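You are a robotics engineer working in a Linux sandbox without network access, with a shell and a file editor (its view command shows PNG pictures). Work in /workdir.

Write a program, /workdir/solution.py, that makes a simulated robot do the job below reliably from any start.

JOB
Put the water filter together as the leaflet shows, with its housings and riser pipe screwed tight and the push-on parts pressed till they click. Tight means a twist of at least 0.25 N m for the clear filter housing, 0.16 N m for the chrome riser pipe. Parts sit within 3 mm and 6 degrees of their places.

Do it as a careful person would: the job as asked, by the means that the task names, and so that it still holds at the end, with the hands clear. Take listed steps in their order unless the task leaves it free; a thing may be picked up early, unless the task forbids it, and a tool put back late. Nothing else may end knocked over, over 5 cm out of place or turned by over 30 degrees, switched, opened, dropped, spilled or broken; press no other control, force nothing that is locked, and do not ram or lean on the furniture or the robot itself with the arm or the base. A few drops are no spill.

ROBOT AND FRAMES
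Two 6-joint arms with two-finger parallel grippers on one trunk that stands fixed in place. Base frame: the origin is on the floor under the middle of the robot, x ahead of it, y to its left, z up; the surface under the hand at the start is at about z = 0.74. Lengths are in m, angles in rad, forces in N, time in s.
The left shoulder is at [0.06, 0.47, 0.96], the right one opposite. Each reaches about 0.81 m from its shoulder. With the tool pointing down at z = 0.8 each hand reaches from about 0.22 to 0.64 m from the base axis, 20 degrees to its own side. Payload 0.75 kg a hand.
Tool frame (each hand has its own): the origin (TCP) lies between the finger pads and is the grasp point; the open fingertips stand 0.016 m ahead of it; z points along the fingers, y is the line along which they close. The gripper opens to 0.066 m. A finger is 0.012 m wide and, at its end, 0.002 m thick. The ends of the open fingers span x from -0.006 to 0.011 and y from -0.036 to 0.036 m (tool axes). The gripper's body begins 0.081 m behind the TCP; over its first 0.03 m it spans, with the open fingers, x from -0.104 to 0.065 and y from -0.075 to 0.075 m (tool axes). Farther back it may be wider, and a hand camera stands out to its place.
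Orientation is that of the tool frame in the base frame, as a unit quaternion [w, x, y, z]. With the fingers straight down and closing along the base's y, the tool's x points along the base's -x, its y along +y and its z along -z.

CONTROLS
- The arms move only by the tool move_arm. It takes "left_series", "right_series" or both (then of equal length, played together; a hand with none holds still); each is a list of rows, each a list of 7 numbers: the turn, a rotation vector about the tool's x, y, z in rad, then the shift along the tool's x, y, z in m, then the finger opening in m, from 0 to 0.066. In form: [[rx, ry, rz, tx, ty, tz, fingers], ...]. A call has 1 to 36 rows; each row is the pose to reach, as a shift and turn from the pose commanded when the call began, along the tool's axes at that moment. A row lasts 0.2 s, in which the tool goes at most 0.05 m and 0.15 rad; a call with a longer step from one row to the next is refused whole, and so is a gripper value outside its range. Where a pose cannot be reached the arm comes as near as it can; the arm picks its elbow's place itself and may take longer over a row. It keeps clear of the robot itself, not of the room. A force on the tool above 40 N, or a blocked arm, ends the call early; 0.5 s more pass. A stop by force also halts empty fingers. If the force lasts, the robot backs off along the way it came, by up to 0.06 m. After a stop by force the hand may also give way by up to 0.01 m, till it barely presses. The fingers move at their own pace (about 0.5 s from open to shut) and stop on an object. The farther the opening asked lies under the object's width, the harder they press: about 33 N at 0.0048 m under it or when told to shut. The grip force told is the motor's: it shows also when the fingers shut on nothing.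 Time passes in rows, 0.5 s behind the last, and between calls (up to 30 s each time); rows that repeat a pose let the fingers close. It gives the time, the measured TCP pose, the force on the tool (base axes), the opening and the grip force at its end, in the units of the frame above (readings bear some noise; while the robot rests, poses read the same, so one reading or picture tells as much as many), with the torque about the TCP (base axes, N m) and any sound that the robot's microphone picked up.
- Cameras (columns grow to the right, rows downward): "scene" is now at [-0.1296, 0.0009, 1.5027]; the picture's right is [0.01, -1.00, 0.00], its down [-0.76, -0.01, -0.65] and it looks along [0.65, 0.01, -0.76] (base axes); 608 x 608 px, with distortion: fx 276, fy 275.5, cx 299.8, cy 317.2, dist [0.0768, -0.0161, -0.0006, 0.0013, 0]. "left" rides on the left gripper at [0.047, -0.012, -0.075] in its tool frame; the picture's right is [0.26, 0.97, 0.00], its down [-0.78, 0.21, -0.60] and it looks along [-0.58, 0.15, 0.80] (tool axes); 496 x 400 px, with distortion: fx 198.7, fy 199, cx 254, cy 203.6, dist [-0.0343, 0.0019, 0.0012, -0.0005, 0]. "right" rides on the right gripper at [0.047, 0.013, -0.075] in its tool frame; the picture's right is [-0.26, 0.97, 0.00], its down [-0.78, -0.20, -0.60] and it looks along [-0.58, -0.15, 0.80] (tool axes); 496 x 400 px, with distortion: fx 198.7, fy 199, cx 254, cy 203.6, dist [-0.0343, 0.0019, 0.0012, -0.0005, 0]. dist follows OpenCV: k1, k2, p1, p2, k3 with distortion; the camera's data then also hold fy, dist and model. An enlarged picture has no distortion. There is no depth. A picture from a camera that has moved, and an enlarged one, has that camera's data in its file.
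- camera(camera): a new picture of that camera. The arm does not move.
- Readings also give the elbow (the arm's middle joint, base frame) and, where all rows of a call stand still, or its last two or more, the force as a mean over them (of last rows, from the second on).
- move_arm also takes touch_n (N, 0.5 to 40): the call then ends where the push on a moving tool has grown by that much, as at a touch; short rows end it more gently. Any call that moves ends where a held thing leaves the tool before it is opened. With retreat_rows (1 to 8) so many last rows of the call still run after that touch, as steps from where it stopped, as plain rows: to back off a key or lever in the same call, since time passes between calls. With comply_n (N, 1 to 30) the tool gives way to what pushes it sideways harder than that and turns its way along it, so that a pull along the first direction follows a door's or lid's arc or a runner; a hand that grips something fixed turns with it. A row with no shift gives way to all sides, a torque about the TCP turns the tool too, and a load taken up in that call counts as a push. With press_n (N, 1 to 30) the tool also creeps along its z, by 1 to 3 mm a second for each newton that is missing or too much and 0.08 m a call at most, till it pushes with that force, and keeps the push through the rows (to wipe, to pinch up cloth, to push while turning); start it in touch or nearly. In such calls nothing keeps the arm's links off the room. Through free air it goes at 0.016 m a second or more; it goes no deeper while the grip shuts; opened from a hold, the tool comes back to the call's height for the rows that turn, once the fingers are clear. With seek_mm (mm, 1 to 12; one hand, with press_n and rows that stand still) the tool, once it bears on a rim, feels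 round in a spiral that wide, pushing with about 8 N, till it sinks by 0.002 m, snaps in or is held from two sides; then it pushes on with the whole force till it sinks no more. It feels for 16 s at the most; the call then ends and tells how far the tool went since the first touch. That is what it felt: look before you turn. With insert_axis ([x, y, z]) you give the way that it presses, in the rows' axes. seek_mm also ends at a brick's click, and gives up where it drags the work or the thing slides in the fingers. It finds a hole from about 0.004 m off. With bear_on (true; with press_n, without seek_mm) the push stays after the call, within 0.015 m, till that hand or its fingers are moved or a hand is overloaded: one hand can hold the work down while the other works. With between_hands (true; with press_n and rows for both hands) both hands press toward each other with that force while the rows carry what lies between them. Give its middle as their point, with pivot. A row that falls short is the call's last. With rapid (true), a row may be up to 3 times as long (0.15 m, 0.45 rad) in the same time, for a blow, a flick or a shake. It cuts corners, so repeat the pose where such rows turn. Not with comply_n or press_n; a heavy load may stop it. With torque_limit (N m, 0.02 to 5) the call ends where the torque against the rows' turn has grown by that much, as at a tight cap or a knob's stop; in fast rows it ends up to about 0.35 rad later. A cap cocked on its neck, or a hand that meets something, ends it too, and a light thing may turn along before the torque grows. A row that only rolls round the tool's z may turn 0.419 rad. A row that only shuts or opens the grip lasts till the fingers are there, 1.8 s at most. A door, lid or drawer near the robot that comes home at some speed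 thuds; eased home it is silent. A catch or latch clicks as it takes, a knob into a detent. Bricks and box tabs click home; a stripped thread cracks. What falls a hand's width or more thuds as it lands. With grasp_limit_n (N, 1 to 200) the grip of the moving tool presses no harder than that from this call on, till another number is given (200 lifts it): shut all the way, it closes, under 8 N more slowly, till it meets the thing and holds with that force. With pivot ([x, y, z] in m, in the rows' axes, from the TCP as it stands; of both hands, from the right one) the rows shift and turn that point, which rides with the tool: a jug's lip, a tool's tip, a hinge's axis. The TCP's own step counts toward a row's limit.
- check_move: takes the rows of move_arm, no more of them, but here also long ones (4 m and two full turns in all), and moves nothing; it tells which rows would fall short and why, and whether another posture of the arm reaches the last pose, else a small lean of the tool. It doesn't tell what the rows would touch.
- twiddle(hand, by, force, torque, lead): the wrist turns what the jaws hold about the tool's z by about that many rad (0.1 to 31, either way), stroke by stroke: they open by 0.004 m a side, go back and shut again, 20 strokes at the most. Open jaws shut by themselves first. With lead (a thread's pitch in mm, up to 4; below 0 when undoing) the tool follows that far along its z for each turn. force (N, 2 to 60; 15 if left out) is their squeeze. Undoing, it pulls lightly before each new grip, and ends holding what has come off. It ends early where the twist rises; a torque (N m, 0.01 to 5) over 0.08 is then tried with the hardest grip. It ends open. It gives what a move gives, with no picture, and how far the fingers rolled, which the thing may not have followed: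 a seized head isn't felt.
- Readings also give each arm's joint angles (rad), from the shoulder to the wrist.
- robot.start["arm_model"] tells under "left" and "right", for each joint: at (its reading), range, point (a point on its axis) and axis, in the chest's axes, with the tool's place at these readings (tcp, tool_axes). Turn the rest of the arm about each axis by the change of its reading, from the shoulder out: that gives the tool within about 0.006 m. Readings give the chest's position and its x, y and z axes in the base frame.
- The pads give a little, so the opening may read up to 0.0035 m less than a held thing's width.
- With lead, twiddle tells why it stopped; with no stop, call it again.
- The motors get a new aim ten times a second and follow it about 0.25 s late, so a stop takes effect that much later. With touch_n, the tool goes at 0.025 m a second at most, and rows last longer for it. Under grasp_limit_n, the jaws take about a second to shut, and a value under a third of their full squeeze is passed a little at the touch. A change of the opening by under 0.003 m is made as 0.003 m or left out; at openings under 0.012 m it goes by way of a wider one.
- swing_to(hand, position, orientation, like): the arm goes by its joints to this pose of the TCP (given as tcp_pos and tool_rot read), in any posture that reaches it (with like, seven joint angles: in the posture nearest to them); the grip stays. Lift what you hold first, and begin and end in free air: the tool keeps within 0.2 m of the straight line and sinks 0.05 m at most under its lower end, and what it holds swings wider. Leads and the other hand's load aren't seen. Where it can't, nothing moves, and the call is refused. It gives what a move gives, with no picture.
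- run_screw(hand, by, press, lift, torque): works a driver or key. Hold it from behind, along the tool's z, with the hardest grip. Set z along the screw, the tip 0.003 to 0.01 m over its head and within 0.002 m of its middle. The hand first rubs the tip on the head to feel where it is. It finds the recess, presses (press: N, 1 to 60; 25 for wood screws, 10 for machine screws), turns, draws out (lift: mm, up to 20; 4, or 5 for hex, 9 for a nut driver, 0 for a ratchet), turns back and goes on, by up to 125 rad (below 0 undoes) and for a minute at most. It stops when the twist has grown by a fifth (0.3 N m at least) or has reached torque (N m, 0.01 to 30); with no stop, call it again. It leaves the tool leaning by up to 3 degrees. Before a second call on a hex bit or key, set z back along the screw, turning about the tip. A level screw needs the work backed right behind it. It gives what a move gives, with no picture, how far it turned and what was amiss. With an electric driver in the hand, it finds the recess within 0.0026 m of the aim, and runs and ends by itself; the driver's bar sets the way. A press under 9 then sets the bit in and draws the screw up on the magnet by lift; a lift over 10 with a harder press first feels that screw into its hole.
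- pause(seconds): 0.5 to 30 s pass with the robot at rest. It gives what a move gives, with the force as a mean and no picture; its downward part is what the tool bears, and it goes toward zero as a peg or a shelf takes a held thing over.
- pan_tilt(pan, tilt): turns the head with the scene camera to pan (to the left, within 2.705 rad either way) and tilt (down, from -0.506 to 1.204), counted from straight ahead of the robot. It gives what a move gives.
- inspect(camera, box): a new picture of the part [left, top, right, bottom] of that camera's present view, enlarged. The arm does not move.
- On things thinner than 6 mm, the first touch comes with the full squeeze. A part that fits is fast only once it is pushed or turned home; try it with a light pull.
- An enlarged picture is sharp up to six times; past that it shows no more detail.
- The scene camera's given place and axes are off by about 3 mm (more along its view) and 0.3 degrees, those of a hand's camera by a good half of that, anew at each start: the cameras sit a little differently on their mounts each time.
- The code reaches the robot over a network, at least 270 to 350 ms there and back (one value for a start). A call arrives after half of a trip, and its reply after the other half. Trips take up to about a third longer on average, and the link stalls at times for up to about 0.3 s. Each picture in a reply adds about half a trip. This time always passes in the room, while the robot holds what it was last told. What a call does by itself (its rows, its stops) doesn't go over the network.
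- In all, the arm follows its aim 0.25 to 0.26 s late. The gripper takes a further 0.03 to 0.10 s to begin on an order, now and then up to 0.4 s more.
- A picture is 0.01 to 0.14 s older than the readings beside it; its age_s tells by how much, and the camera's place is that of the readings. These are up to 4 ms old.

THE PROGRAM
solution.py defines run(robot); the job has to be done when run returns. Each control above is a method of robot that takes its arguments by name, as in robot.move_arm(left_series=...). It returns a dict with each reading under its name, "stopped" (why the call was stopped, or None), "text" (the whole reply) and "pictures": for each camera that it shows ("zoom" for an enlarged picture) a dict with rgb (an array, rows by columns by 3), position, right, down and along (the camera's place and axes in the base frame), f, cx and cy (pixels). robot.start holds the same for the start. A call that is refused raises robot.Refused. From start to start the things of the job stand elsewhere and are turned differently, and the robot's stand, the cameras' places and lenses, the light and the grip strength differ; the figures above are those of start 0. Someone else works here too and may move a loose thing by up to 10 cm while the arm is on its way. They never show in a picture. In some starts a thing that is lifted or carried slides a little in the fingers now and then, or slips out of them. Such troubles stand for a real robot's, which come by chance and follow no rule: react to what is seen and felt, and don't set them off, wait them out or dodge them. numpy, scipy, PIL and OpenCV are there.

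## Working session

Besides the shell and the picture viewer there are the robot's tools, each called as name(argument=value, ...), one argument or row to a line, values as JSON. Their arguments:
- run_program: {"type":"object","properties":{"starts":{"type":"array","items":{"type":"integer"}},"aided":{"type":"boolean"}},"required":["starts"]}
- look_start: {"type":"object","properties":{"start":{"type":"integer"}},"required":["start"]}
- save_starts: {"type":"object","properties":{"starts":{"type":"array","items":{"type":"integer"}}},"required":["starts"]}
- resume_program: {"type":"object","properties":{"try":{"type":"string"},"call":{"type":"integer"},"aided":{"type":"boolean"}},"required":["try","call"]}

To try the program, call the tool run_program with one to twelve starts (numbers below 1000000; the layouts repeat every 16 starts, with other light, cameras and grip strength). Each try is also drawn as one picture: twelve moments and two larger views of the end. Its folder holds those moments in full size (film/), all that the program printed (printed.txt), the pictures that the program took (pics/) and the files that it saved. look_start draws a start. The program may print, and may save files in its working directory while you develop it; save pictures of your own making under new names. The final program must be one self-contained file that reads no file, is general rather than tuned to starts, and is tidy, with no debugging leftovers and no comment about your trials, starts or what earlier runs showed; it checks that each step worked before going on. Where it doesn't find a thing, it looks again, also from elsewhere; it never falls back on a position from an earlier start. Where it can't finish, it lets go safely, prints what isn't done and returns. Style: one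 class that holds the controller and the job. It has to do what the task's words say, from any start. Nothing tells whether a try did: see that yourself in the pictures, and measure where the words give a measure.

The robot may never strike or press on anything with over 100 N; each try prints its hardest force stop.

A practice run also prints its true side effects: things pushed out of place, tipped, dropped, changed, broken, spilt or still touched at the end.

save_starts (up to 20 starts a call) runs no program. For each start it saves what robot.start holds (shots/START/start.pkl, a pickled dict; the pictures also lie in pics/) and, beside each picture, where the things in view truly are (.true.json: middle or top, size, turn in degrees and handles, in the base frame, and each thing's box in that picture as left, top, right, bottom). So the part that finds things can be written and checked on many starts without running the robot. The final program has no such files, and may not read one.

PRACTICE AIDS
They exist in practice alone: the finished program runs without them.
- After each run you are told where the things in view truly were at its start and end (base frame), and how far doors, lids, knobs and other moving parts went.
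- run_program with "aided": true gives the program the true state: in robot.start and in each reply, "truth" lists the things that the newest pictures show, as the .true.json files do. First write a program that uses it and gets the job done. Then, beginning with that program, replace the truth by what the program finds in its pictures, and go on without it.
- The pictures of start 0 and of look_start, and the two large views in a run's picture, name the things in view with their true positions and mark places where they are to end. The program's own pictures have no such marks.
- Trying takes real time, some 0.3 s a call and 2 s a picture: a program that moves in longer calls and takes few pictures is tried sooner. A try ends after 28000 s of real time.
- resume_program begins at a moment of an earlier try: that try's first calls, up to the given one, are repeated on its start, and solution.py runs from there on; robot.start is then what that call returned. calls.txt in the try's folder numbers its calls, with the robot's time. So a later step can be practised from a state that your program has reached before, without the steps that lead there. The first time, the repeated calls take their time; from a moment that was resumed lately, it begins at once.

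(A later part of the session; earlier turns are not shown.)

```bash
cd /workdir && ls && wc -l prog/*.py
```

```text
__pycache__
data
mk.sh
pics
prog
runs
shots
solution.py
src
start0
tmp
tools.sh
  243 prog/a_geometry.py
  156 prog/b_shapes.py
  191 prog/c_vision.py
  182 prog/d_survey.py
  126 prog/e_grasps.py
  808 prog/f_job.py
 1706 total
```

```bash
cd /workdir && cat prog/a_geometry.py prog/b_shapes.py
```

```text
"""Assembles the water filter: rings, cartridges, housings, connector, riser, spout and knob.

Poses are 4 x 4 matrices in the robot's base frame. A part's own frame has its origin at the foot
of its axis and z up as it sits when fitted. The filter base has x from its socket to its stud.
"""
from functools import lru_cache, partial
from itertools import product
from types import SimpleNamespace

import cv2
import numpy as np
from scipy.ndimage import gaussian_filter1d
from scipy.spatial.transform import Rotation

PI = np.pi
UP = np.array([0, 0, 1.0])
TABLE = 0.74

# ---------------------------------------------------------------- poses


def spin(axis, angle):
    """Turn about the x (0), y (1) or z (2) axis, for any array of angles."""
    i, j = (axis + 1) % 3, (axis + 2) % 3
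    T = np.zeros(np.shape(angle) + (4, 4)) + np.eye(4)
    T[..., i, i] = T[..., j, j] = np.cos(angle)
    T[..., j, i], T[..., i, j] = np.sin(angle), -np.sin(angle)
    return T


rx, ry, rz = (partial(spin, axis) for axis in range(3))


def at(x=0.0, y=0.0, z=0.0):
    T = np.zeros(np.broadcast(x, y, z).shape + (4, 4)) + np.eye(4)
    T[..., 0, 3], T[..., 1, 3], T[..., 2, 3] = x, y, z
    return T


def pose(R, p):
    T = at(*p)
    T[:3, :3] = Rotation.from_matrix(R).as_matrix()
    return T


def nudge(x):
    """The pose for a rotation vector and a shift."""
    T = at(*x[3:6])
    T[:3, :3] = Rotation.from_rotvec(x[:3]).as_matrix()
    return T


def size_of(T):
    """The rotation vector and the shift of a pose."""
    return np.concatenate([Rotation.from_matrix(T[..., :3, :3]).as_rotvec(), T[..., :3, 3]], -1)


inv = np.linalg.inv


def apply(T, points):
    return points @ np.swapaxes(T[..., :3, :3], -1, -2) + (T[:3, 3] if T.ndim == 2 else T[..., None, :3, 3])


def norm(v):
    return np.linalg.norm(v, axis=-1)


def unit(v):
    return v / (norm(v)[..., None] + 1e-12)


def bearing(v):
    return np.arctan2(v[..., 1], v[..., 0])


def wrap(angle):
    return (angle + PI) % (2 * PI) - PI


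def about(point, turn):
    """A turn, given in the base's axes, about a point."""
    return at(*point) @ turn @ at(*-point)


def between(A, B, step, turn=0.1):
    """Poses along the straight way from A to B, without A."""
    rotation, shift = size_of(B @ inv(A))[:3], B[:3, 3] - A[:3, 3]
    count = int(max(1, norm(shift) / step, norm(rotation) / turn)) + 1
    return np.array([about(A[:3, 3], nudge(np.r_[rotation, shift] * k / count)) @ A for k in range(1, count + 1)])


def strides(poses):
    """How many rows of a move each step from one pose to the next takes up."""
    steps = size_of(inv(poses[:-1]) @ poses[1:])
    return np.maximum(norm(steps[:, :3]) / 0.138, norm(steps[:, 3:]) / 0.045)


def over(value):
    return np.maximum(value, 0)


def grid(*axes):
    return np.stack(np.meshgrid(*axes, indexing="ij"), -1).reshape(-1, len(axes))


def aim(heading, lean, roll=0.0):
    """Tool leaning from straight down toward heading. With roll 0 its camera is underneath."""
    return rz(heading) @ ry(PI - lean) @ rz(roll)


# ---------------------------------------------------------------- arms

HANDS = ("left", "right")
OTHER = {"left": "right", "right": "left"}
SIDE = {"left": -1, "right": 1}
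SHOULDER = {"left": np.array([0.06, 0.47, 0.96]), "right": np.array([0.06, -0.47, 0.96])}
JOINT_LOW = np.array([-1.9, -1.75, 0.5, -2.95, 0.2, -2.97])
JOINT_HIGH = np.array([1.9, 1.19, 3.0, 2.95, 2.1, 2.97])
STIFFNESS = np.array([72, 255, 380, 100, 130, 10])
WIDE = 0.066


def links(hand, q):
    """Frames of the upper arm, the forearm, the wrist and the tool."""
    side = SIDE[hand]
    upper = at(*SHOULDER[hand]) @ rz(side * q[..., 0]) @ ry(q[..., 1])
    fore = upper @ at(0.06, 0, 0.3) @ ry(q[..., 2] - PI / 2)
    wrist = fore @ at(0.3) @ rx(side * q[..., 3]) @ ry(q[..., 4])
    return upper, fore, wrist, wrist @ rx(side * q[..., 5]) @ at(0.2) @ ry(PI / 2)


def forward(hand, q):
    return links(hand, q)[3]


def inverse(hand, T):
    """Joint angles with the elbow up and the wrist bent forward; NaN beyond the arm's length."""
    side = SIDE[hand]
    wrist = T[..., :3, 3] - 0.2 * T[..., :3, 2] - SHOULDER[hand]
    upper, fore, slant = np.hypot(0.06, 0.3), 0.3, np.arctan2(0.06, 0.3)
    span = np.where(norm(wrist) < upper + fore, np.maximum(norm(wrist), 0.05), np.nan)
    shoulder = (np.arctan2(norm(wrist[..., :2]), wrist[..., 2]) - slant
                - np.arccos((upper ** 2 + span ** 2 - fore ** 2) / (2 * upper * span)))
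    elbow = PI + slant - np.arccos((upper ** 2 + fore ** 2 - span ** 2) / (2 * upper * fore))
    M = ry(PI / 2 - shoulder - elbow) @ rz(-bearing(wrist)) @ T @ ry(-PI / 2)
    return np.stack([side * bearing(wrist), shoulder, elbow,
                     side * np.arctan2(M[..., 1, 0], -M[..., 2, 0]),
                     np.arccos(np.clip(M[..., 0, 0], -1, 1)),
                     side * np.arctan2(M[..., 0, 1], M[..., 0, 2])], -1)


def strain(q):
    """How awkward a posture is; infinite where the joints can't take it."""
    cost = (over(0.9 - q[..., 2]) * 4 + over(0.45 - q[..., 4]) * 5 + over(q[..., 4] - 1.8) * 3
            + over(abs(q[..., 3]) - 1.2) * 0.6 + over(abs(q[..., 5]) - 2.6) * 2 + over(q[..., 1] - 1.05) * 6)
    return np.where(((q > JOINT_LOW) & (q < JOINT_HIGH)).all(-1), cost, np.inf)


def nearest_hand(point):
    return min(HANDS, key=lambda hand: norm(point - SHOULDER[hand]))


def skeleton(hand, q):
    """Points that lie within some centimetres of all of the forearm and the gripper."""
    _, fore, _, tool = links(hand, q)
    gripper = np.array([[0, 0, -20], [0, 0, -150], [0, 55, -85], [0, -55, -85], [-80, 0, -110], [40, 0, -80]]) / 1000
    return np.concatenate([apply(fore, grid([0, 0.1, 0.2, 0.3], [0], [0])), apply(tool, gripper)], -2)


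def joint_axes(hand, q):
    upper, fore, wrist, tool = links(hand, q)
    side = SIDE[hand]
    axes = [side * UP, upper[:3, 1], fore[:3, 1], side * fore[:3, 0], wrist[:3, 1], side * wrist[:3, 0]]
    return np.array(axes), np.array([T[:3, 3] for T in (upper, upper, fore, wrist, wrist, wrist)]), tool


def jacobian(hand, q):
    """Turn and shift of the tool for each joint's turn."""
    axes, points, tool = joint_axes(hand, q)
    return np.vstack([axes.T, np.cross(axes, tool[:3, 3] - points).T])


def slack(hand, q):
    """By how much each joint's command has to lead it: against its load, and against friction."""
    axes, points, tool = joint_axes(hand, q)
    masses = [(0.8, points[1] + 0.75 * (points[2] - points[1]), 1),
              (0.75, points[2] + 0.62 * (points[3] - points[2]), 2),
              (0.85, apply(tool, np.array([-0.01, 0, -0.115])), 5)]
    load = sum((axes * np.cross(centre - points, -9.81 * mass * UP)).sum(1) * (np.arange(6) <= last)
               for mass, centre, last in masses)
    sag = np.array([0, 4.2, 0, 0, 0, 0]) - np.array([0, 3.15, 1.7, 12, 12, 12]) * load
    friction = np.array([1.7, 7.4, 5, 4, 4.8, 2.8]) + np.array([0, 0.85, 0.6, 0, 0, 0]) * abs(load)
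    return sag / 1000, friction / 1000


# The gripper's body as boxes in the tool frame (mm): x from, x to, half width in y, z from, z to.
GRIPPER = np.array([[-39, 31, 24, -100, -56], [-27, 27, 77, -98, -70], [25, 63, 25, -92, -66],
                    [-113, -35, 27, -132, -91], [-32, 32, 32, -215, -98]]) / 1000


def finger_section(z):
    """A finger's extent in x and its thickness at this place along the tool."""
    back = np.clip((0.016 - z) / 0.064, 0, 1)
    return -0.002 - 0.025 * back, 0.008 + 0.019 * back, np.minimum(0.002 + 0.0346 * back, 0.03)


def in_gripper(points, opening, margin):
    x, y, z = points[..., 0], abs(points[..., 1]), points[..., 2]
    low, high, thick = finger_section(z)
    hit = ((z < 0.016 + margin) & (z > -0.07) & (x > low - margin) & (x < high + margin)
           & (y > opening / 2 - margin) & (y < opening / 2 + thick + margin))
    for x0, x1, half, z0, z1 in GRIPPER + 2 * margin * np.array([-1, 1, 1, -1, 1]):
        hit |= (x > x0) & (x < x1) & (y < half) & (z > z0) & (z < z1)
    return hit


def finger_points(play):
    """Points of the shut fingers and of the room that they take when opened by play."""
    points = []
    for z in np.array([16, 11, 4, -4, -13, -24, -36, -48, -60]) / 1000:
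        low, high, thick = finger_section(z)
        ys = np.array([1e-6, (play / 2 + thick) / 2, play / 2 + thick])
        points.append(grid(np.linspace(low, high, 3), np.r_[ys, -ys], [z]))
    return np.concatenate(points)


def body_points():
    points = []
    for x0, x1, half, z0, z1 in GRIPPER:
        low, high = np.array([x0, -half, z0]), np.array([x1, half, z1])
        box = grid(*[np.linspace(a, b, int((b - a) / 0.028) + 2) for a, b in zip(low, high)])
        points.append(box[(np.isclose(box, low) | np.isclose(box, high)).any(1)])
    return np.concatenate(points)


PLAY = 0.012
FINGERS, BODY = finger_points(PLAY), body_points()
FOREARM = grid(np.linspace(0.05, 0.33, 9), [-0.035, 0, 0.035], [-0.035, 0.035])


def fingers_at(width):
    return FINGERS + np.sign(FINGERS) * [0, 0.5, 0] * np.asarray(width)[..., None, None]


# ---------------------------------------------------------------- shapes

QUARTERS = (np.arange(4) + 0.5) / 4
RAY = np.r_[np.arange(1, 8), np.geomspace(8, 130, 22)][:, None, None] / 1000


def circle(angle):
    return np.stack([np.cos(angle), np.sin(angle), 0 * angle], -1)


def lathe(profile, colour=None, creases=(), place=np.eye(4)):
    """A turned piece. profile: radius and height in mm, from its foot round the outside to its top."""
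    corners = np.array(profile, float) / 1000
    sides = np.diff(corners, axis=0)
    foot = corners[:, 1].min() - 0.001
    section = np.zeros((int((corners[:, 1].max() - foot) * 4000) + 5, int(corners[:, 0].max() * 4000) + 5), np.uint8)
    cv2.fillPoly(section, [np.round((corners - [0, foot]) * 4000).astype(np.int32)], 1)
    skin = [r * circle(np.linspace(0, 2 * PI, int(r * 3500) + 2)) + z * UP
            for a, b in zip(corners, corners[1:]) for r, z in np.linspace(a, b, int(norm(b - a) / 0.0018) + 2)]
    return SimpleNamespace(corners=corners, lengths=norm(sides), normals=unit(sides[:, ::-1] * [1, -1]), foot=foot,
                           section=cv2.erode(section, np.ones((3, 3))) > 0, creases=creases, colour=colour,
                           place=place, skin=np.concatenate(skin), outline=lathe_outline)


def slab(half_x, half_y, height, radius=0, colour=None, place=np.eye(4)):
    """The top of a box whose edges are rounded by radius (mm)."""
    size = np.array([half_x, half_y, height, radius]) / 1000
    skin = grid(*[np.linspace(-half, half, int(half / 0.001) + 2) for half in size[:2]], [size[2]])
    return SimpleNamespace(size=size, section=None, colour=colour, place=place, skin=skin, outline=slab_outline)


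def moved(piece, T):
    return SimpleNamespace(**{**vars(piece), "place": T @ piece.place})


def shape(*pieces, extras=()):
    """Pieces are seen and solid; extras are only solid."""
    skins = [apply(piece.place, piece.skin) for piece in (*pieces, *extras)]
    skin = np.concatenate(skins).astype(np.float32)
    painted = [(piece.colour, points[np.random.default_rng(0).permutation(len(points))[:160]])
               for piece, points in zip(pieces, skins) if piece.colour]
    _, spread = np.unique(np.round(skin / 0.005).astype(int) @ [1, 1000, 1000000], return_index=True)
    centre = (skin.min(0) + skin.max(0)).astype(float) / 2
    return SimpleNamespace(pieces=pieces, skin=skin, hull=skin[spread], foot=skins[0], painted=painted,
                           centre=centre, radius=norm(skin - centre).max())


def lathe_outline(piece, eye):
    """Short runs of four points along the edges: points, tangents, outward directions, is it a contour."""
    corners, normals, runs = piece.corners, piece.normals, []
    for k in range(1, len(corners) - 1):
        count = max(8, round(corners[k, 0] * 2 * PI / 0.006))
        out = circle((np.arange(count)[:, None] + QUARTERS) * 2 * PI / count)
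        points = corners[k, 0] * out + corners[k, 1] * UP
        view = eye - points.mean(1)
        before, after = (r * (out.mean(1) * view).sum(1) + z * view[:, 2] for r, z in normals[k - 1:k + 1])
        convex = normals[k - 1, 0] * normals[k, 1] > normals[k - 1, 1] * normals[k, 0]
        contour = (before * after < 0) & convex
        seen = contour | ((before > 0) & (after > 0) & (k in piece.creases))
        r, z = normals[k - 1] + normals[k]
        tangent = out[..., [1, 0, 2]] * [-1, 1, 0]
        runs.append((points[seen], tangent[seen], (r * out + z * UP)[seen], contour[seen]))
    for k, (r, z) in enumerate(normals):
        count = round(piece.lengths[k] / 0.005)
        graze = (corners[k, 0] - z * (eye[2] - corners[k, 1]) / max(r, 0.3)) / max(norm(eye[:2]), 1e-6)
        if count and r > 0.3 and abs(graze) < 0.98:
            steps = ((np.arange(count)[:, None] + QUARTERS) / count)[..., None]
            along = corners[k] + steps * (corners[k + 1] - corners[k])
            for out in circle(bearing(eye) + np.arccos(graze) * np.array([-1, 1])):
                points = along[..., :1] * out + along[..., 1:] * UP
                runs.append((points, 0 * points + r * UP - z * out, 0 * points + r * out + z * UP, np.ones(count, bool)))
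    return runs


def slab_outline(piece, eye):
    half_x, half_y, height, radius = piece.size
    runs = []
    for k, out in enumerate(circle(np.arange(4) * PI / 2)):
        half, reach = (half_x, half_y) if k % 2 else (half_y, half_x)
        along, count = np.cross(UP, out), int(half / 0.0032)
        middle = out * (reach - radius) + (height - radius) * UP
        view = eye - middle - along * ((eye - middle) @ along)
        across = unit(np.cross(along, view))
        graze = radius / norm(view) * unit(view) + across * np.sign(across @ out)
        if graze[2] > 0 or radius == 0:
            steps = ((np.arange(count)[:, None] + QUARTERS) / count * 2 - 1)[..., None]
            points = middle + radius * graze + along * steps * (half - 0.005)
            runs.append((points, 0 * points + along, 0 * points + graze, np.ones(count, bool)))
    return runs


def within(thing, points):
    """Which points, given in the shape's frame, lie in its turned pieces."""
    hit = np.zeros(points.shape[:-1], bool)
    for piece in thing.pieces:
        if piece.section is not None:
            local = apply(inv(piece.place), points)
            rows, columns = piece.section.shape
            hit |= piece.section[np.clip(np.rint((local[..., 2] - piece.foot) * 4000).astype(int), 0, rows - 1),
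                                 np.minimum(np.rint(norm(local[..., :2]) * 4000).astype(int), columns - 1)]
    return hit


def facing(thing, points, eye):
    return ~within(thing, points + RAY * unit(eye - points)).any(0)


def outline(thing, eye):
    runs = []
    for piece in thing.pieces:
        R = piece.place[:3, :3].T
        runs += [(points @ R + piece.place[:3, 3], tangents @ R, outward @ R, contour)
                 for points, tangents, outward, contour in piece.outline(piece, apply(inv(piece.place), eye))]
    runs = [np.concatenate(column) for column in zip(*runs)]
    seen = facing(thing, runs[0][:, 1:3].mean(1), eye)
    return [column[seen] for column in runs]


BOSS = [(0, 31), (21.3, 31), (21.3, 42), (19, 43.8), (17.16, 43.8), (17.16, 32), (4.96, 32), (4.96, 46), (3, 48), (0, 48)]
BOSS_X, SOCKET_X, STUD_X = (-0.078, 0.0, 0.078), -0.136, 0.138
BASE = shape(slab(158, 45.22, 32.1, 7.7, "white"),
             *[lathe(BOSS, None, (4, 7), at(x)) for x in BOSS_X],
             lathe([(0, 31), (9.9, 31), (9.9, 44), (6.5, 44), (4.42, 42.2), (4.42, 33), (0, 33)], None, (4,), at(SOCKET_X)),
             lathe([(0, 31), (5.1, 31), (5.1, 40), (3.5, 41.7), (0, 41.7)], None, (), at(STUD_X)))
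BOARD_RIM = [slab(150, 1.5, 11, place=at(y=y)) for y in (-0.1185, 0.1185)] + \
            [slab(1.5, 120, 11, place=at(x)) for x in (-0.1485, 0.1485)]
GREEN_BOARD = shape(slab(150, 120, 8, 0, "mint"), *[slab(2, 110, 15, place=at(x)) for x in (-0.085, -0.055)], extras=BOARD_RIM)
BEIGE_BOARD = shape(slab(150, 120, 8, 0, "beige"),
                    lathe([(0, 8), (5, 8), (5, 17), (4, 18), (0, 18)], None, (3,), at(-0.01, -0.06)),
                    lathe([(0, 8), (9, 8), (9, 22), (4.5, 22), (4.5, 9), (0, 9)], None, (2, 3), at(-0.1, 0.07)), extras=BOARD_RIM)
LEAFLET = shape(slab(153, 210, 2, 0, "white", ry(-PI / 3) @ at(0.153)), extras=[slab(97, 210, 3, place=at(0.097))])


def cartridge(colour):
    return shape(lathe([(5.2, 0), (15, 0), (15, 6), (14.3, 6.5), (14.3, 73.5), (15, 74), (15, 80), (7, 80), (5.2, 78),
                        (5.2, 0)], colour, (6, 7)))


# In the order in which they are looked for: the plainest colours first.
SHAPES = {
    "ring": shape(lathe([(22.5, 0.1), (22.6, 0), (26.5, 0), (26.5, 4), (22.5, 4), (22.5, 0.1), (22.6, 0)], "red")),
    "housing": shape(lathe([(21.6, 0), (26.8, 0), (26.8, 18), (24.9, 18), (21.6, 18), (21.6, 0), (26.8, 0)], "blue", (2,)),
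                     lathe([(0, 18), (25, 18), (25, 74), (23.7, 80.5), (20, 86), (14.5, 89.7), (8, 91), (0, 91)])),
    "knob": shape(lathe([(0, 0), (12.8, 0), (12.8, 14), (11, 16), (0, 16)], "blue")),
    "connector": shape(lathe([(0, 11.5), (9, 11.5), (9, 26), (7.5, 27.5), (4.2, 27.5), (4.2, 31), (5.5, 31), (4.3, 37),
                              (5.3, 37), (4, 43), (0, 43)], "orange"),
                       lathe([(0, 0), (3.2, 0), (4.2, 1), (4.2, 11.5), (0, 11.5)], "orange")),
    "green": cartridge("green"), "black": cartridge("black"), "white": cartridge("white"),
    "riser": shape(lathe([(0, 0), (13.8, 0), (13.8, 14), (11, 18), (0, 18)], "chrome"),
                   lathe([(0, 18), (7.5, 18), (7.5, 76), (5, 76), (5, 86.5), (3.5, 88), (0, 88)], "chrome")),
    "spout": shape(lathe([(0, 0), (12, 0), (12, 26), (3.5, 26), (3.5, 36), (2.5, 37), (0, 37)], "chrome"),
                   lathe([(0, 11), (4.5, 11), (4.5, 47), (0, 47)], "chrome", (), at(z=0.018) @ rx(PI / 2)),
                   lathe([(0, 0), (4.5, 0), (4.5, 12), (0, 12)], "chrome", (), at(y=-0.0555, z=0.002))),
}
```

```bash
cd /workdir && cat prog/c_vision.py prog/d_survey.py
```

```text
# ---------------------------------------------------------------- pictures

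MIX = np.array([[0.2, 0.25, 0.15], [0.7, -0.7, 0], [0.4, 0.4, -0.8]], np.float32)
FIT_ROUNDS = ((7, 3.5), (6, 2.5), (4, 1.5), (3, 1), (3, 0.8))


def as_view(picture):
    """A picture with its lens, and with the pose that the robot tells for its camera."""
    told = pose(np.column_stack([picture["right"], picture["down"], picture["along"]]), picture["position"])
    return SimpleNamespace(rgb=picture["rgb"], told=told, pose=told, dist=picture.get("dist"),
                           focal=np.array([picture["f"], picture.get("fy", picture["f"])]),
                           middle=np.array([picture["cx"], picture["cy"]]), hides=None, play=1e-5)


def project(view, points):
    local = apply(inv(view.pose), points)
    xy = local[..., :2] / np.maximum(local[..., 2:], 1e-3)
    if view.dist is not None:
        k1, k2, p1, p2, k3 = view.dist
        r2 = np.minimum((xy ** 2).sum(-1, keepdims=True), 4)
        xy = xy * (1 + r2 * (k1 + r2 * (k2 + r2 * k3)) + 2 * (xy @ [[p2], [p1]])) + r2 * [p2, p1]
    return xy * view.focal + view.middle


def on_level(view, pixel, z):
    """Where the ray through a pixel of an undistorted picture meets a level."""
    ray = view.pose[:3, :3] @ np.r_[(pixel - view.middle) / view.focal, 1]
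    return view.pose[:3, 3] + ray * (z - view.pose[2, 3]) / ray[2]


def scale_at(view, point):
    """Pixels to the metre."""
    return view.focal[0] / max(apply(inv(view.pose), point)[2], 0.02)


def in_frame(view, pixels):
    return ((pixels > 3) & (pixels < np.array(view.rgb.shape[1::-1]) - 4)).all(-1)


def seen_edges(view, thing, T):
    """The shape's edges that the picture can show: points, pixels, outward normals, is it a contour."""
    points, tangents, outward, contour = outline(thing, apply(inv(T), view.pose[:3, 3]))
    points = apply(T, points)
    pixels = project(view, points)
    along, out = (project(view, points + 1e-4 * way @ T[:3, :3].T) - pixels for way in (tangents, outward))
    normals = unit(along)[..., ::-1] * [1, -1]
    normals *= np.where((out * normals).sum((1, 2)) < 0, -1, 1)[:, None, None]
    seen = in_frame(view, pixels).all(1) & (norm(along).min(1) > 2.5e-5 * scale_at(view, apply(T, thing.centre)))
    if view.hides:
        seen[seen] = ~view.hides(points[seen].mean(1))
    return points[seen], pixels[seen], normals[seen], contour[seen]


def nearest_edges(view, pixels, normals, reach, sigma, step):
    """For each run of points, how far off the likeliest edge lies, and how clear it is (0 to 1)."""
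    offsets = np.arange(-reach, reach + 0.25, 0.5)
    probes = (pixels[:, :, None] + step * offsets[:, None] * normals[:, :, None]).astype(np.float32)
    colours = cv2.remap(view.rgb, probes.reshape(-1, len(offsets), 2), None, cv2.INTER_LINEAR, None, cv2.BORDER_REPLICATE)
    tones = colours.reshape(len(pixels), 4, -1, 3).mean(1) @ MIX.T
    slope = 2 * norm(gaussian_filter1d(tones, 1.4, axis=1, order=1, mode="nearest"))
    peak = (slope[:, 1:-1] >= slope[:, :-2]) & (slope[:, 1:-1] > slope[:, 2:])
    best = (peak * np.sqrt(slope[:, 1:-1]) * np.exp(-0.5 * (offsets[1:-1] / sigma) ** 2)).argmax(1)
    rows = np.arange(len(best))
    a, b, c = (slope[rows, best + k] for k in range(3))
    found = offsets[best + 1] + 0.25 * np.clip((a - c) / (a - 2 * b + c - 1e-9), -1, 1)
    return found * step, b / (b + 8) * peak[rows, best]


def fit(views, thing, T, prior, guess=None, shifts=None):
    """Lays the shape's edges on those of the pictures.

    prior is the covariance of a turn about the shape's centre and a shift, around the pose T. The fit begins
    at guess, displaced in some pictures by shifts ({index: pixels}). Each picture may slide by its play (m).
    """
    centre = apply(T, thing.centre)
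    scales = [scale_at(view, centre) for view in views]
    belief = np.diag(np.r_[np.zeros(6), np.repeat([(view.play * scale) ** -2 for view, scale in zip(views, scales)], 2)])
    belief[:6, :6] = inv(prior)
    x = np.zeros(len(belief))
    if guess is not None:
        x[:6] = size_of(about(-centre, guess @ inv(T)))
    for reach, sigma in ((0, 2),) * bool(shifts) + FIT_ROUNDS:
        rows = []
        for k in range(len(views)) if reach else shifts:
            view, step = views[k], max(1.0, 0.0004 * scales[k])
            points, pixels, normals, _ = seen_edges(view, thing, about(centre, nudge(x)) @ T)
            if len(points) < 4:
                continue
            if reach:
                found, clear = nearest_edges(view, pixels + x[6 + 2 * k:8 + 2 * k], normals, reach, sigma, step)
            else:
                found, clear = normals.mean(1) @ shifts[k], np.full(len(points), 0.5)
            pull = np.stack([((project(view, points + 1e-5 * way) - pixels) * normals).sum(2) / 1e-5 for way in np.eye(3)], -1)
            J = np.zeros((len(points), len(x)))
            J[:, :6] = np.concatenate([np.cross(points - centre - x[3:6], pull), pull], -1).mean(1)
            J[:, 6 + 2 * k:8 + 2 * k] = normals.mean(1)
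            rows.append((J / step, found / step, clear))
        if not rows:
            return SimpleNamespace(pose=T, centre=centre, offset=np.zeros(6), cov=prior, quality=0.0, count=0)
        J, found, clear = (np.concatenate(column) for column in zip(*rows))
        change, miss = np.zeros(len(x)), found * bool(reach)
        for _ in range(5):
            weight = clear / (miss ** 2 + sigma ** 2 / 4) / 4
            information = J.T @ (J * weight[:, None]) + belief
            change = np.linalg.solve(information, J.T @ (weight * found) - belief @ x)
            miss = found - J @ change
        x = x + change
    return SimpleNamespace(pose=about(centre, nudge(x)) @ T, centre=centre, offset=x[:6], cov=inv(information)[:6, :6],
                           quality=(clear * np.exp(-0.5 * (miss / 0.7) ** 2)).sum() / (len(miss) + 3), count=len(miss))


def search(view, thing, poses, reach, coarse, paints=None):
    """Slides the shape, in each pose, over the picture by up to reach pixels: (score, pose, shift), best first."""
    templates = []
    for T in poses:
        _, pixels, normals, contour = seen_edges(view, thing, T)
        if len(pixels) < 6:
            continue
        pixels, normals = pixels.mean(1), normals.mean(1)
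        parts = [(pixels, np.rint(bearing(normals) / PI * 8).astype(int) % 8, 1.0)]
        if paints:
            eye, inner = apply(inv(T), view.pose[:3, 3]), np.concatenate([points for _, points in thing.painted])
            inner = apply(T, inner[facing(thing, inner, eye)])
            outer = (pixels + 2.5 * coarse * normals)[contour]
            parts += [(project(view, inner), 8, 1.0), (outer, 8, -0.6)]
        templates.append((T, [part for part in parts if len(part[0])]))
    if not templates:
        return []
    span = int(reach / coarse) + 1
    every = np.concatenate([pixels for _, parts in templates for pixels, _, _ in parts])
    corner = np.floor(every.min(0) / coarse - span - 2) * coarse
    size = (np.ceil((every.max(0) - corner) / coarse) + span + 3).astype(int)
    to_window = np.array([[1, 0, -corner[0]], [0, 1, -corner[1]]]) / coarse

    def window(image):
        image = cv2.GaussianBlur(image, (0, 0), 0.5 * coarse)
        return cv2.warpAffine(image, to_window, tuple(size), borderMode=cv2.BORDER_REPLICATE).astype(np.float32)

    tones = window(view.rgb) @ MIX.T
    dx, dy = cv2.Sobel(tones, -1, 1, 0) / 8, cv2.Sobel(tones, -1, 0, 1) / 8
    slopes = [norm(dx * float(np.cos(a)) + dy * float(np.sin(a))) for a in np.arange(8) * PI / 8]
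    layers = [slope / (slope + 8) - 0.5 * cross / (cross + 8) for slope, cross in zip(slopes, slopes[4:] + slopes[:4])]
    if paints:
        layers.append(window(paints[thing.painted[0][0]]) / 255)
    results = []
    for T, parts in templates:
        score = np.zeros((2 * span + 1, 2 * span + 1), np.float32)
        for pixels, which, weight in parts:
            cells = np.rint((pixels - corner) / coarse).astype(int) - span
            total = np.zeros_like(score)
            for (u, v), k in zip(cells.tolist(), np.broadcast_to(which, len(cells)).tolist()):
                total += layers[k][v:v + len(score), u:u + len(score)]
            score += total * (weight / len(cells))
        _, best, _, cell = cv2.minMaxLoc(score)
        results.append((best, T, (np.array(cell) - span) * coarse))
    return sorted(results, key=lambda result: -result[0])


def track(views, thing, T, prior):
    """The best fit of a shape that lies somewhere within the covariance prior of the pose T."""
    centre = apply(T, thing.centre)
    count = int(min(30, (np.trace(prior[:3, :3]) * thing.radius ** 2) / 0.002 ** 2))
    turns = np.random.default_rng(0).multivariate_normal(np.zeros(6), prior, count)
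    poses = [T] + [about(centre, nudge(turn)) @ T for turn in turns]
    reach = 0.004 + 2 * np.sqrt(np.linalg.eigvalsh(prior[3:, 3:]).max())
    starts = [(T, None)]
    for k, view in enumerate(views):
        scale = scale_at(view, centre)
        matches = search(view, thing, poses, reach * scale, max(2, scale * 0.0008))
        starts += [(guess, {k: shift}) for _, guess, shift in matches[:1 + 2 // len(views)]]
    return max((fit(views, thing, T, prior, *start) for start in starts), key=lambda result: result.quality)


def plan_view(views):
    """Joins pictures of one camera into one that looks straight down on the table."""
    eye, step, size = views[0].pose[:3, 3], 0.0008, (1700, 1000)
    plan = as_view({"rgb": None, "position": eye, "right": [0, -1, 0], "down": [-1, 0, 0], "along": [0, 0, -1],
                    "f": (eye[2] - TABLE) / step, "cx": (0.68 - eye[1]) / step, "cy": (0.98 - eye[0]) / step})
    coarse = grid(0.98 - (np.arange(size[1] // 10) * 10 + 4.5) * step, 0.68 - (np.arange(size[0] // 10) * 10 + 4.5) * step, [TABLE])
    plan.rgb, total = np.zeros((*size[::-1], 3), np.uint8), np.zeros(size[::-1], np.float32)
    for view in views:
        pixels = cv2.resize(project(view, coarse).reshape(size[1] // 10, -1, 2).astype(np.float32), size)
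        border = np.minimum(pixels, np.float32(view.rgb.shape[1::-1]) - pixels).min(2)
        weight = np.clip(border - 3, 0, 1 if view is views[-1] else 40) ** 2
        part, shared = cv2.remap(view.rgb, pixels, None, cv2.INTER_CUBIC), (total * weight)[::8, ::8] > 0
        gain = np.median((plan.rgb[::8, ::8][shared] + 1.0) / (part[::8, ::8][shared] + 1.0)) if shared.any() else 1
        plan.rgb = cv2.blendLinear(plan.rgb, cv2.convertScaleAbs(part, alpha=gain), total, weight)
        total += weight
    return plan


# ---------------------------------------------------------------- the table as a map of heights

CELL = 0.002
MAP_CORNER, MAP_SIZE = np.array([-0.1, -0.9]), (600, 900)
DECK = np.array([0.155, 0, 0.835])


def cells(points):
    index = ((points[..., :2] - MAP_CORNER) / CELL).astype(int)
    return np.clip(index[..., 0], 0, MAP_SIZE[0] - 1), np.clip(index[..., 1], 0, MAP_SIZE[1] - 1)


def relief(things):
    heights = np.full(MAP_SIZE, TABLE, np.float32)
    heights[:cells(DECK)[0]] = DECK[2]
    for shoulder in SHOULDER.values():
        cv2.circle(heights, np.array(cells(shoulder))[::-1].tolist(), 55, 0.92, -1)
    for thing in things:
        points = apply(thing.pose, thing.shape.skin)
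        np.maximum.at(heights, cells(points), points[:, 2].astype(np.float32))
    return cv2.morphologyEx(heights, cv2.MORPH_CLOSE, np.ones((2, 2)), anchor=(0, 0))


def widened(heights, radius):
    size = 2 * round(abs(radius) / CELL) + 1
    return (cv2.dilate if radius > 0 else cv2.erode)(heights, cv2.getStructuringElement(cv2.MORPH_ELLIPSE, (size, size)))


def laid(thing, turn):
    """The shape so turned, with its centre over the origin and its lowest point at height 0."""
    x, y, _ = apply(turn, thing.centre)
    return at(-x, -y, -apply(turn, thing.skin)[:, 2].min()) @ turn


def set_down(thing, T, heights):
    """The pose T, raised or lowered until the shape's first piece rests on the map."""
    foot = apply(T, thing.foot)
    foot = foot[foot[:, 2] < foot[:, 2].min() + 0.0004]
    return at(z=np.percentile(heights[cells(foot)], 92) - foot[:, 2].min()) @ T


# The ways in which each part can rest: its turn, over what range its heading matters, and how likely it is.
UPRIGHT = (np.eye(4), 0, 1)
RESTS = {
    "ring": [UPRIGHT], "housing": [UPRIGHT, (ry(1.595), 2 * PI, 1)], "connector": [(ry(PI / 2), 2 * PI, 1)],
    **{colour: [UPRIGHT, (ry(PI / 2), PI, 1)] for colour in ("white", "black", "green")},
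    "riser": [UPRIGHT, (ry(1.675), 2 * PI, 1)], "knob": [UPRIGHT, (ry(PI), 0, 0.85), (ry(PI / 2), 2 * PI, 0.9)],
    "spout": [(np.eye(4), 2 * PI, 0.8), (rx(0.13) @ ry(PI / 2), 2 * PI, 1), (rx(0.13) @ ry(-PI / 2), 2 * PI, 1)],
}


# ---------------------------------------------------------------- finding things

# Where each paint lies in (green - red, blue - green) / brightness, its spread there, and its range of brightness.
PAINTS = {
    "red": (-0.8, -0.03, 0.16, 0.15, 9), "orange": (-0.57, -0.3, 0.14, 0.2, 9), "blue": (0.24, 0.6, 0.2, 0.12, 9),
    "green": (0.62, -0.45, 0.18, 0.12, 9), "mint": (0.24, -0.17, 0.14, 0.25, 9), "black": (0, 0, 9, -1, 0.22),
    "white": (-0.01, -0.02, 0.07, 0.68, 9), "chrome": (-0.02, -0.02, 0.07, 0.2, 9), "wood": (-0.12, -0.18, 0.07, 0.4, 9),
}


def white_in(rgb):
    """The colour that white has in a picture of the table."""
    pixels = rgb[::4, ::4].reshape(-1, 3) + 1.0
    pixels = pixels[(pixels.max(1) < 245) & (pixels.min(1) >= np.median(pixels.min(1)))]
    pale = pixels[:, 2] ** 2 / pixels[:, 0]
    return np.median(pixels[pale >= np.percentile(pale, 88)], 0)


def paints_in(rgb, white):
    """For each paint, a picture of how much each pixel looks like it."""
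    smooth = cv2.GaussianBlur(rgb, (0, 0), 1)
    red, green, blue = cv2.split(smooth / np.float32(white))
    bright = np.maximum(np.maximum(red, green), blue) + 0.02
    a, b = (green - red) / bright, (blue - green) / bright
    paints = {}
    for name, (a0, b0, spread, low, high) in PAINTS.items():
        like = np.exp(-0.5 * (((a - a0) ** 2 + (b - b0) ** 2) / spread ** 2) ** 2)
        paints[name] = np.uint8(255 * like * np.clip(np.minimum(bright - low, high - bright) / 0.08 + 0.5, 0, 1))
    yellow = cv2.blur(a - 0.75 * b, (7, 7))
    paints["beige"] = np.uint8(paints["wood"] * np.clip((yellow - np.median(yellow[::4, ::4])) / 0.04, 0, 1))
    busy = cv2.blur(abs(bright - cv2.blur(bright, (9, 9))), (9, 9))
    paints["chrome"] = np.uint8(paints["chrome"] * np.clip(busy / 0.03 - 0.3, 0, 1))
    glare = cv2.morphologyEx(np.uint8(smooth[..., 0] > 248), cv2.MORPH_OPEN, np.ones((55, 55))) > 0
    paints["wood"][glare], paints["white"][glare] = 255, 0
    return paints


def strike_out(view, paints, thing, T):
    """Takes a thing that has been found out of the paints that it could show."""
    mask = np.zeros(view.rgb.shape[:2], np.uint8)
    points = thing.hull if thing.radius < 0.1 else np.r_[thing.hull, thing.hull * [1, 1, 0]]
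    cv2.fillConvexPoly(mask, cv2.convexHull(np.int32(project(view, apply(T, points)))), 1)
    mask = cv2.dilate(mask, np.ones((9, 9))) > 0
    for name, paint in paints.items():
        if thing is LEAFLET or name in ("white", "chrome", *dict(thing.painted)):
            paint[mask] = 0


def patches(view, paints, thing, count):
    """The middles of the largest patches of a shape's paint."""
    radius = thing.radius * scale_at(view, on_level(view, np.array(view.rgb.shape[1::-1]) / 2, TABLE))
    mass = cv2.resize(paints[thing.painted[0][0]], None, fx=0.25, fy=0.25, interpolation=cv2.INTER_AREA)
    mass = cv2.GaussianBlur(mass / np.float32(255), (0, 0), radius / 8)
    seeds, first = [], mass.max()
    while len(seeds) < count and mass.max() > max(0.3 * first, 0.04):
        cell = cv2.minMaxLoc(mass)[3]
        seeds.append(np.array(cell) * 4 + 1.5)
        cv2.circle(mass, cell, int(radius / 4) + 1, 0, -1)
    return seeds


def resting_prior(shift, height, lean, turn=0.15):
    return np.diag([lean, lean, turn, shift, shift, height]) ** 2


def slid(view, thing, T, shift):
    """The pose T, moved at its height so that the shape shifts by so many pixels."""
    centre = apply(T, thing.centre)
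    return at(*(on_level(view, project(view, centre) + shift, centre[2]) - centre)) @ T


def best_fit(views, paints, thing, poses, prior, coarse):
    """Of these first guesses, the one that comes to match the pictures best: (score, pose)."""
    results = [fit(views, thing, T, prior) for T in poses]
    scores = [2 * result.quality + sum(match[0] for match in search(views[0], thing, [result.pose], 0, coarse, paints))
              for result in results]
    return (max(scores), results[np.argmax(scores)].pose) if results else (0.0, None)


def locate_large(view, paints, thing, span):
    """The best place in a plan view for a shape that stands on the table, turned by up to span: (score, pose)."""
    found, guesses = [], []
    for y in (-0.4, 0, 0.4):
        found += search(view, thing, at(0.55, y, TABLE) @ rz(np.arange(-span, span, 0.08)), 300, 6, paints)[:3]
    for _, T, shift in sorted(found, key=lambda match: -match[0])[:4]:
        T = slid(view, thing, T, shift)
        for _, U, shift in search(view, thing, T @ rz(np.arange(-3, 4) * 0.02), 30, 2, paints)[:1]:
            guesses.append(slid(view, thing, U, shift))
    return best_fit([view], paints, thing, guesses, resting_prior(0.008, 0.001, 0.003), 2)


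def locate(views, paints, kind, seed, heights):
    """The best resting place for a part whose paint shows near the seed in the first picture: (score, pose)."""
    view, thing, best = views[0], SHAPES[kind], (0.0, None)
    painted = np.concatenate([points for _, points in thing.painted]).mean(0)
    scale = scale_at(view, on_level(view, seed, TABLE + 0.02))
    coarse = max(2, scale * 0.001)
    for turn, span, likely in RESTS[kind]:
        poses, lying = [], at(z=TABLE + 0.008) @ laid(thing, turn)
        for heading in np.arange(0, span + 1e-6, min(0.011 / thing.radius, 0.26)):
            middle = apply(rz(heading) @ lying, painted)
            poses.append(at(*(on_level(view, seed, middle[2]) - middle)) @ rz(heading) @ lying)
        guesses = []
        for _, T, shift in search(view, thing, poses, 1.3 * thing.radius * scale, coarse, paints)[:3]:
            T = slid(view, thing, T, shift)
            rested = set_down(thing, T, heights)
            guesses.append(slid(view, thing, rested, project(view, apply(T, thing.centre)) - project(view, apply(rested, thing.centre))))
        score, T = best_fit(views, paints, thing, guesses, resting_prior(0.005, 0.004, 0.08), coarse)
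        best = max(best, (score * likely, T), key=lambda match: match[0])
    return best


SIGHT_LINE = np.r_[np.arange(1.5, 30, 1.5), np.geomspace(30, 500, 45)][:, None, None] / 1000


def blocker(eye, heights, arms, loads):
    """A test for points that the eye can't see behind the map, the arms (links, opening) and their loads."""
    def hides(points):
        probes = points + np.minimum(SIGHT_LINE, norm(eye - points)[:, None] - 0.035) * unit(eye - points)
        hit = probes[..., 2] < heights[cells(probes)] - 0.001
        hit[:2] = False
        for (upper, fore, _, tool), opening in arms:
            hit |= in_gripper(apply(inv(tool), probes), opening, 0.001)
            hit |= (abs(apply(inv(fore), probes) - [0.15, 0, 0]) < [0.2, 0.04, 0.04]).all(-1)
            hit |= (abs(apply(inv(upper), probes) - [0, 0, 0.15]) < [0.06, 0.06, 0.2]).all(-1)
        for load in loads:
            hit |= within(load.shape, apply(inv(load.pose), probes))
        return hit.any(0)
    return hides
```

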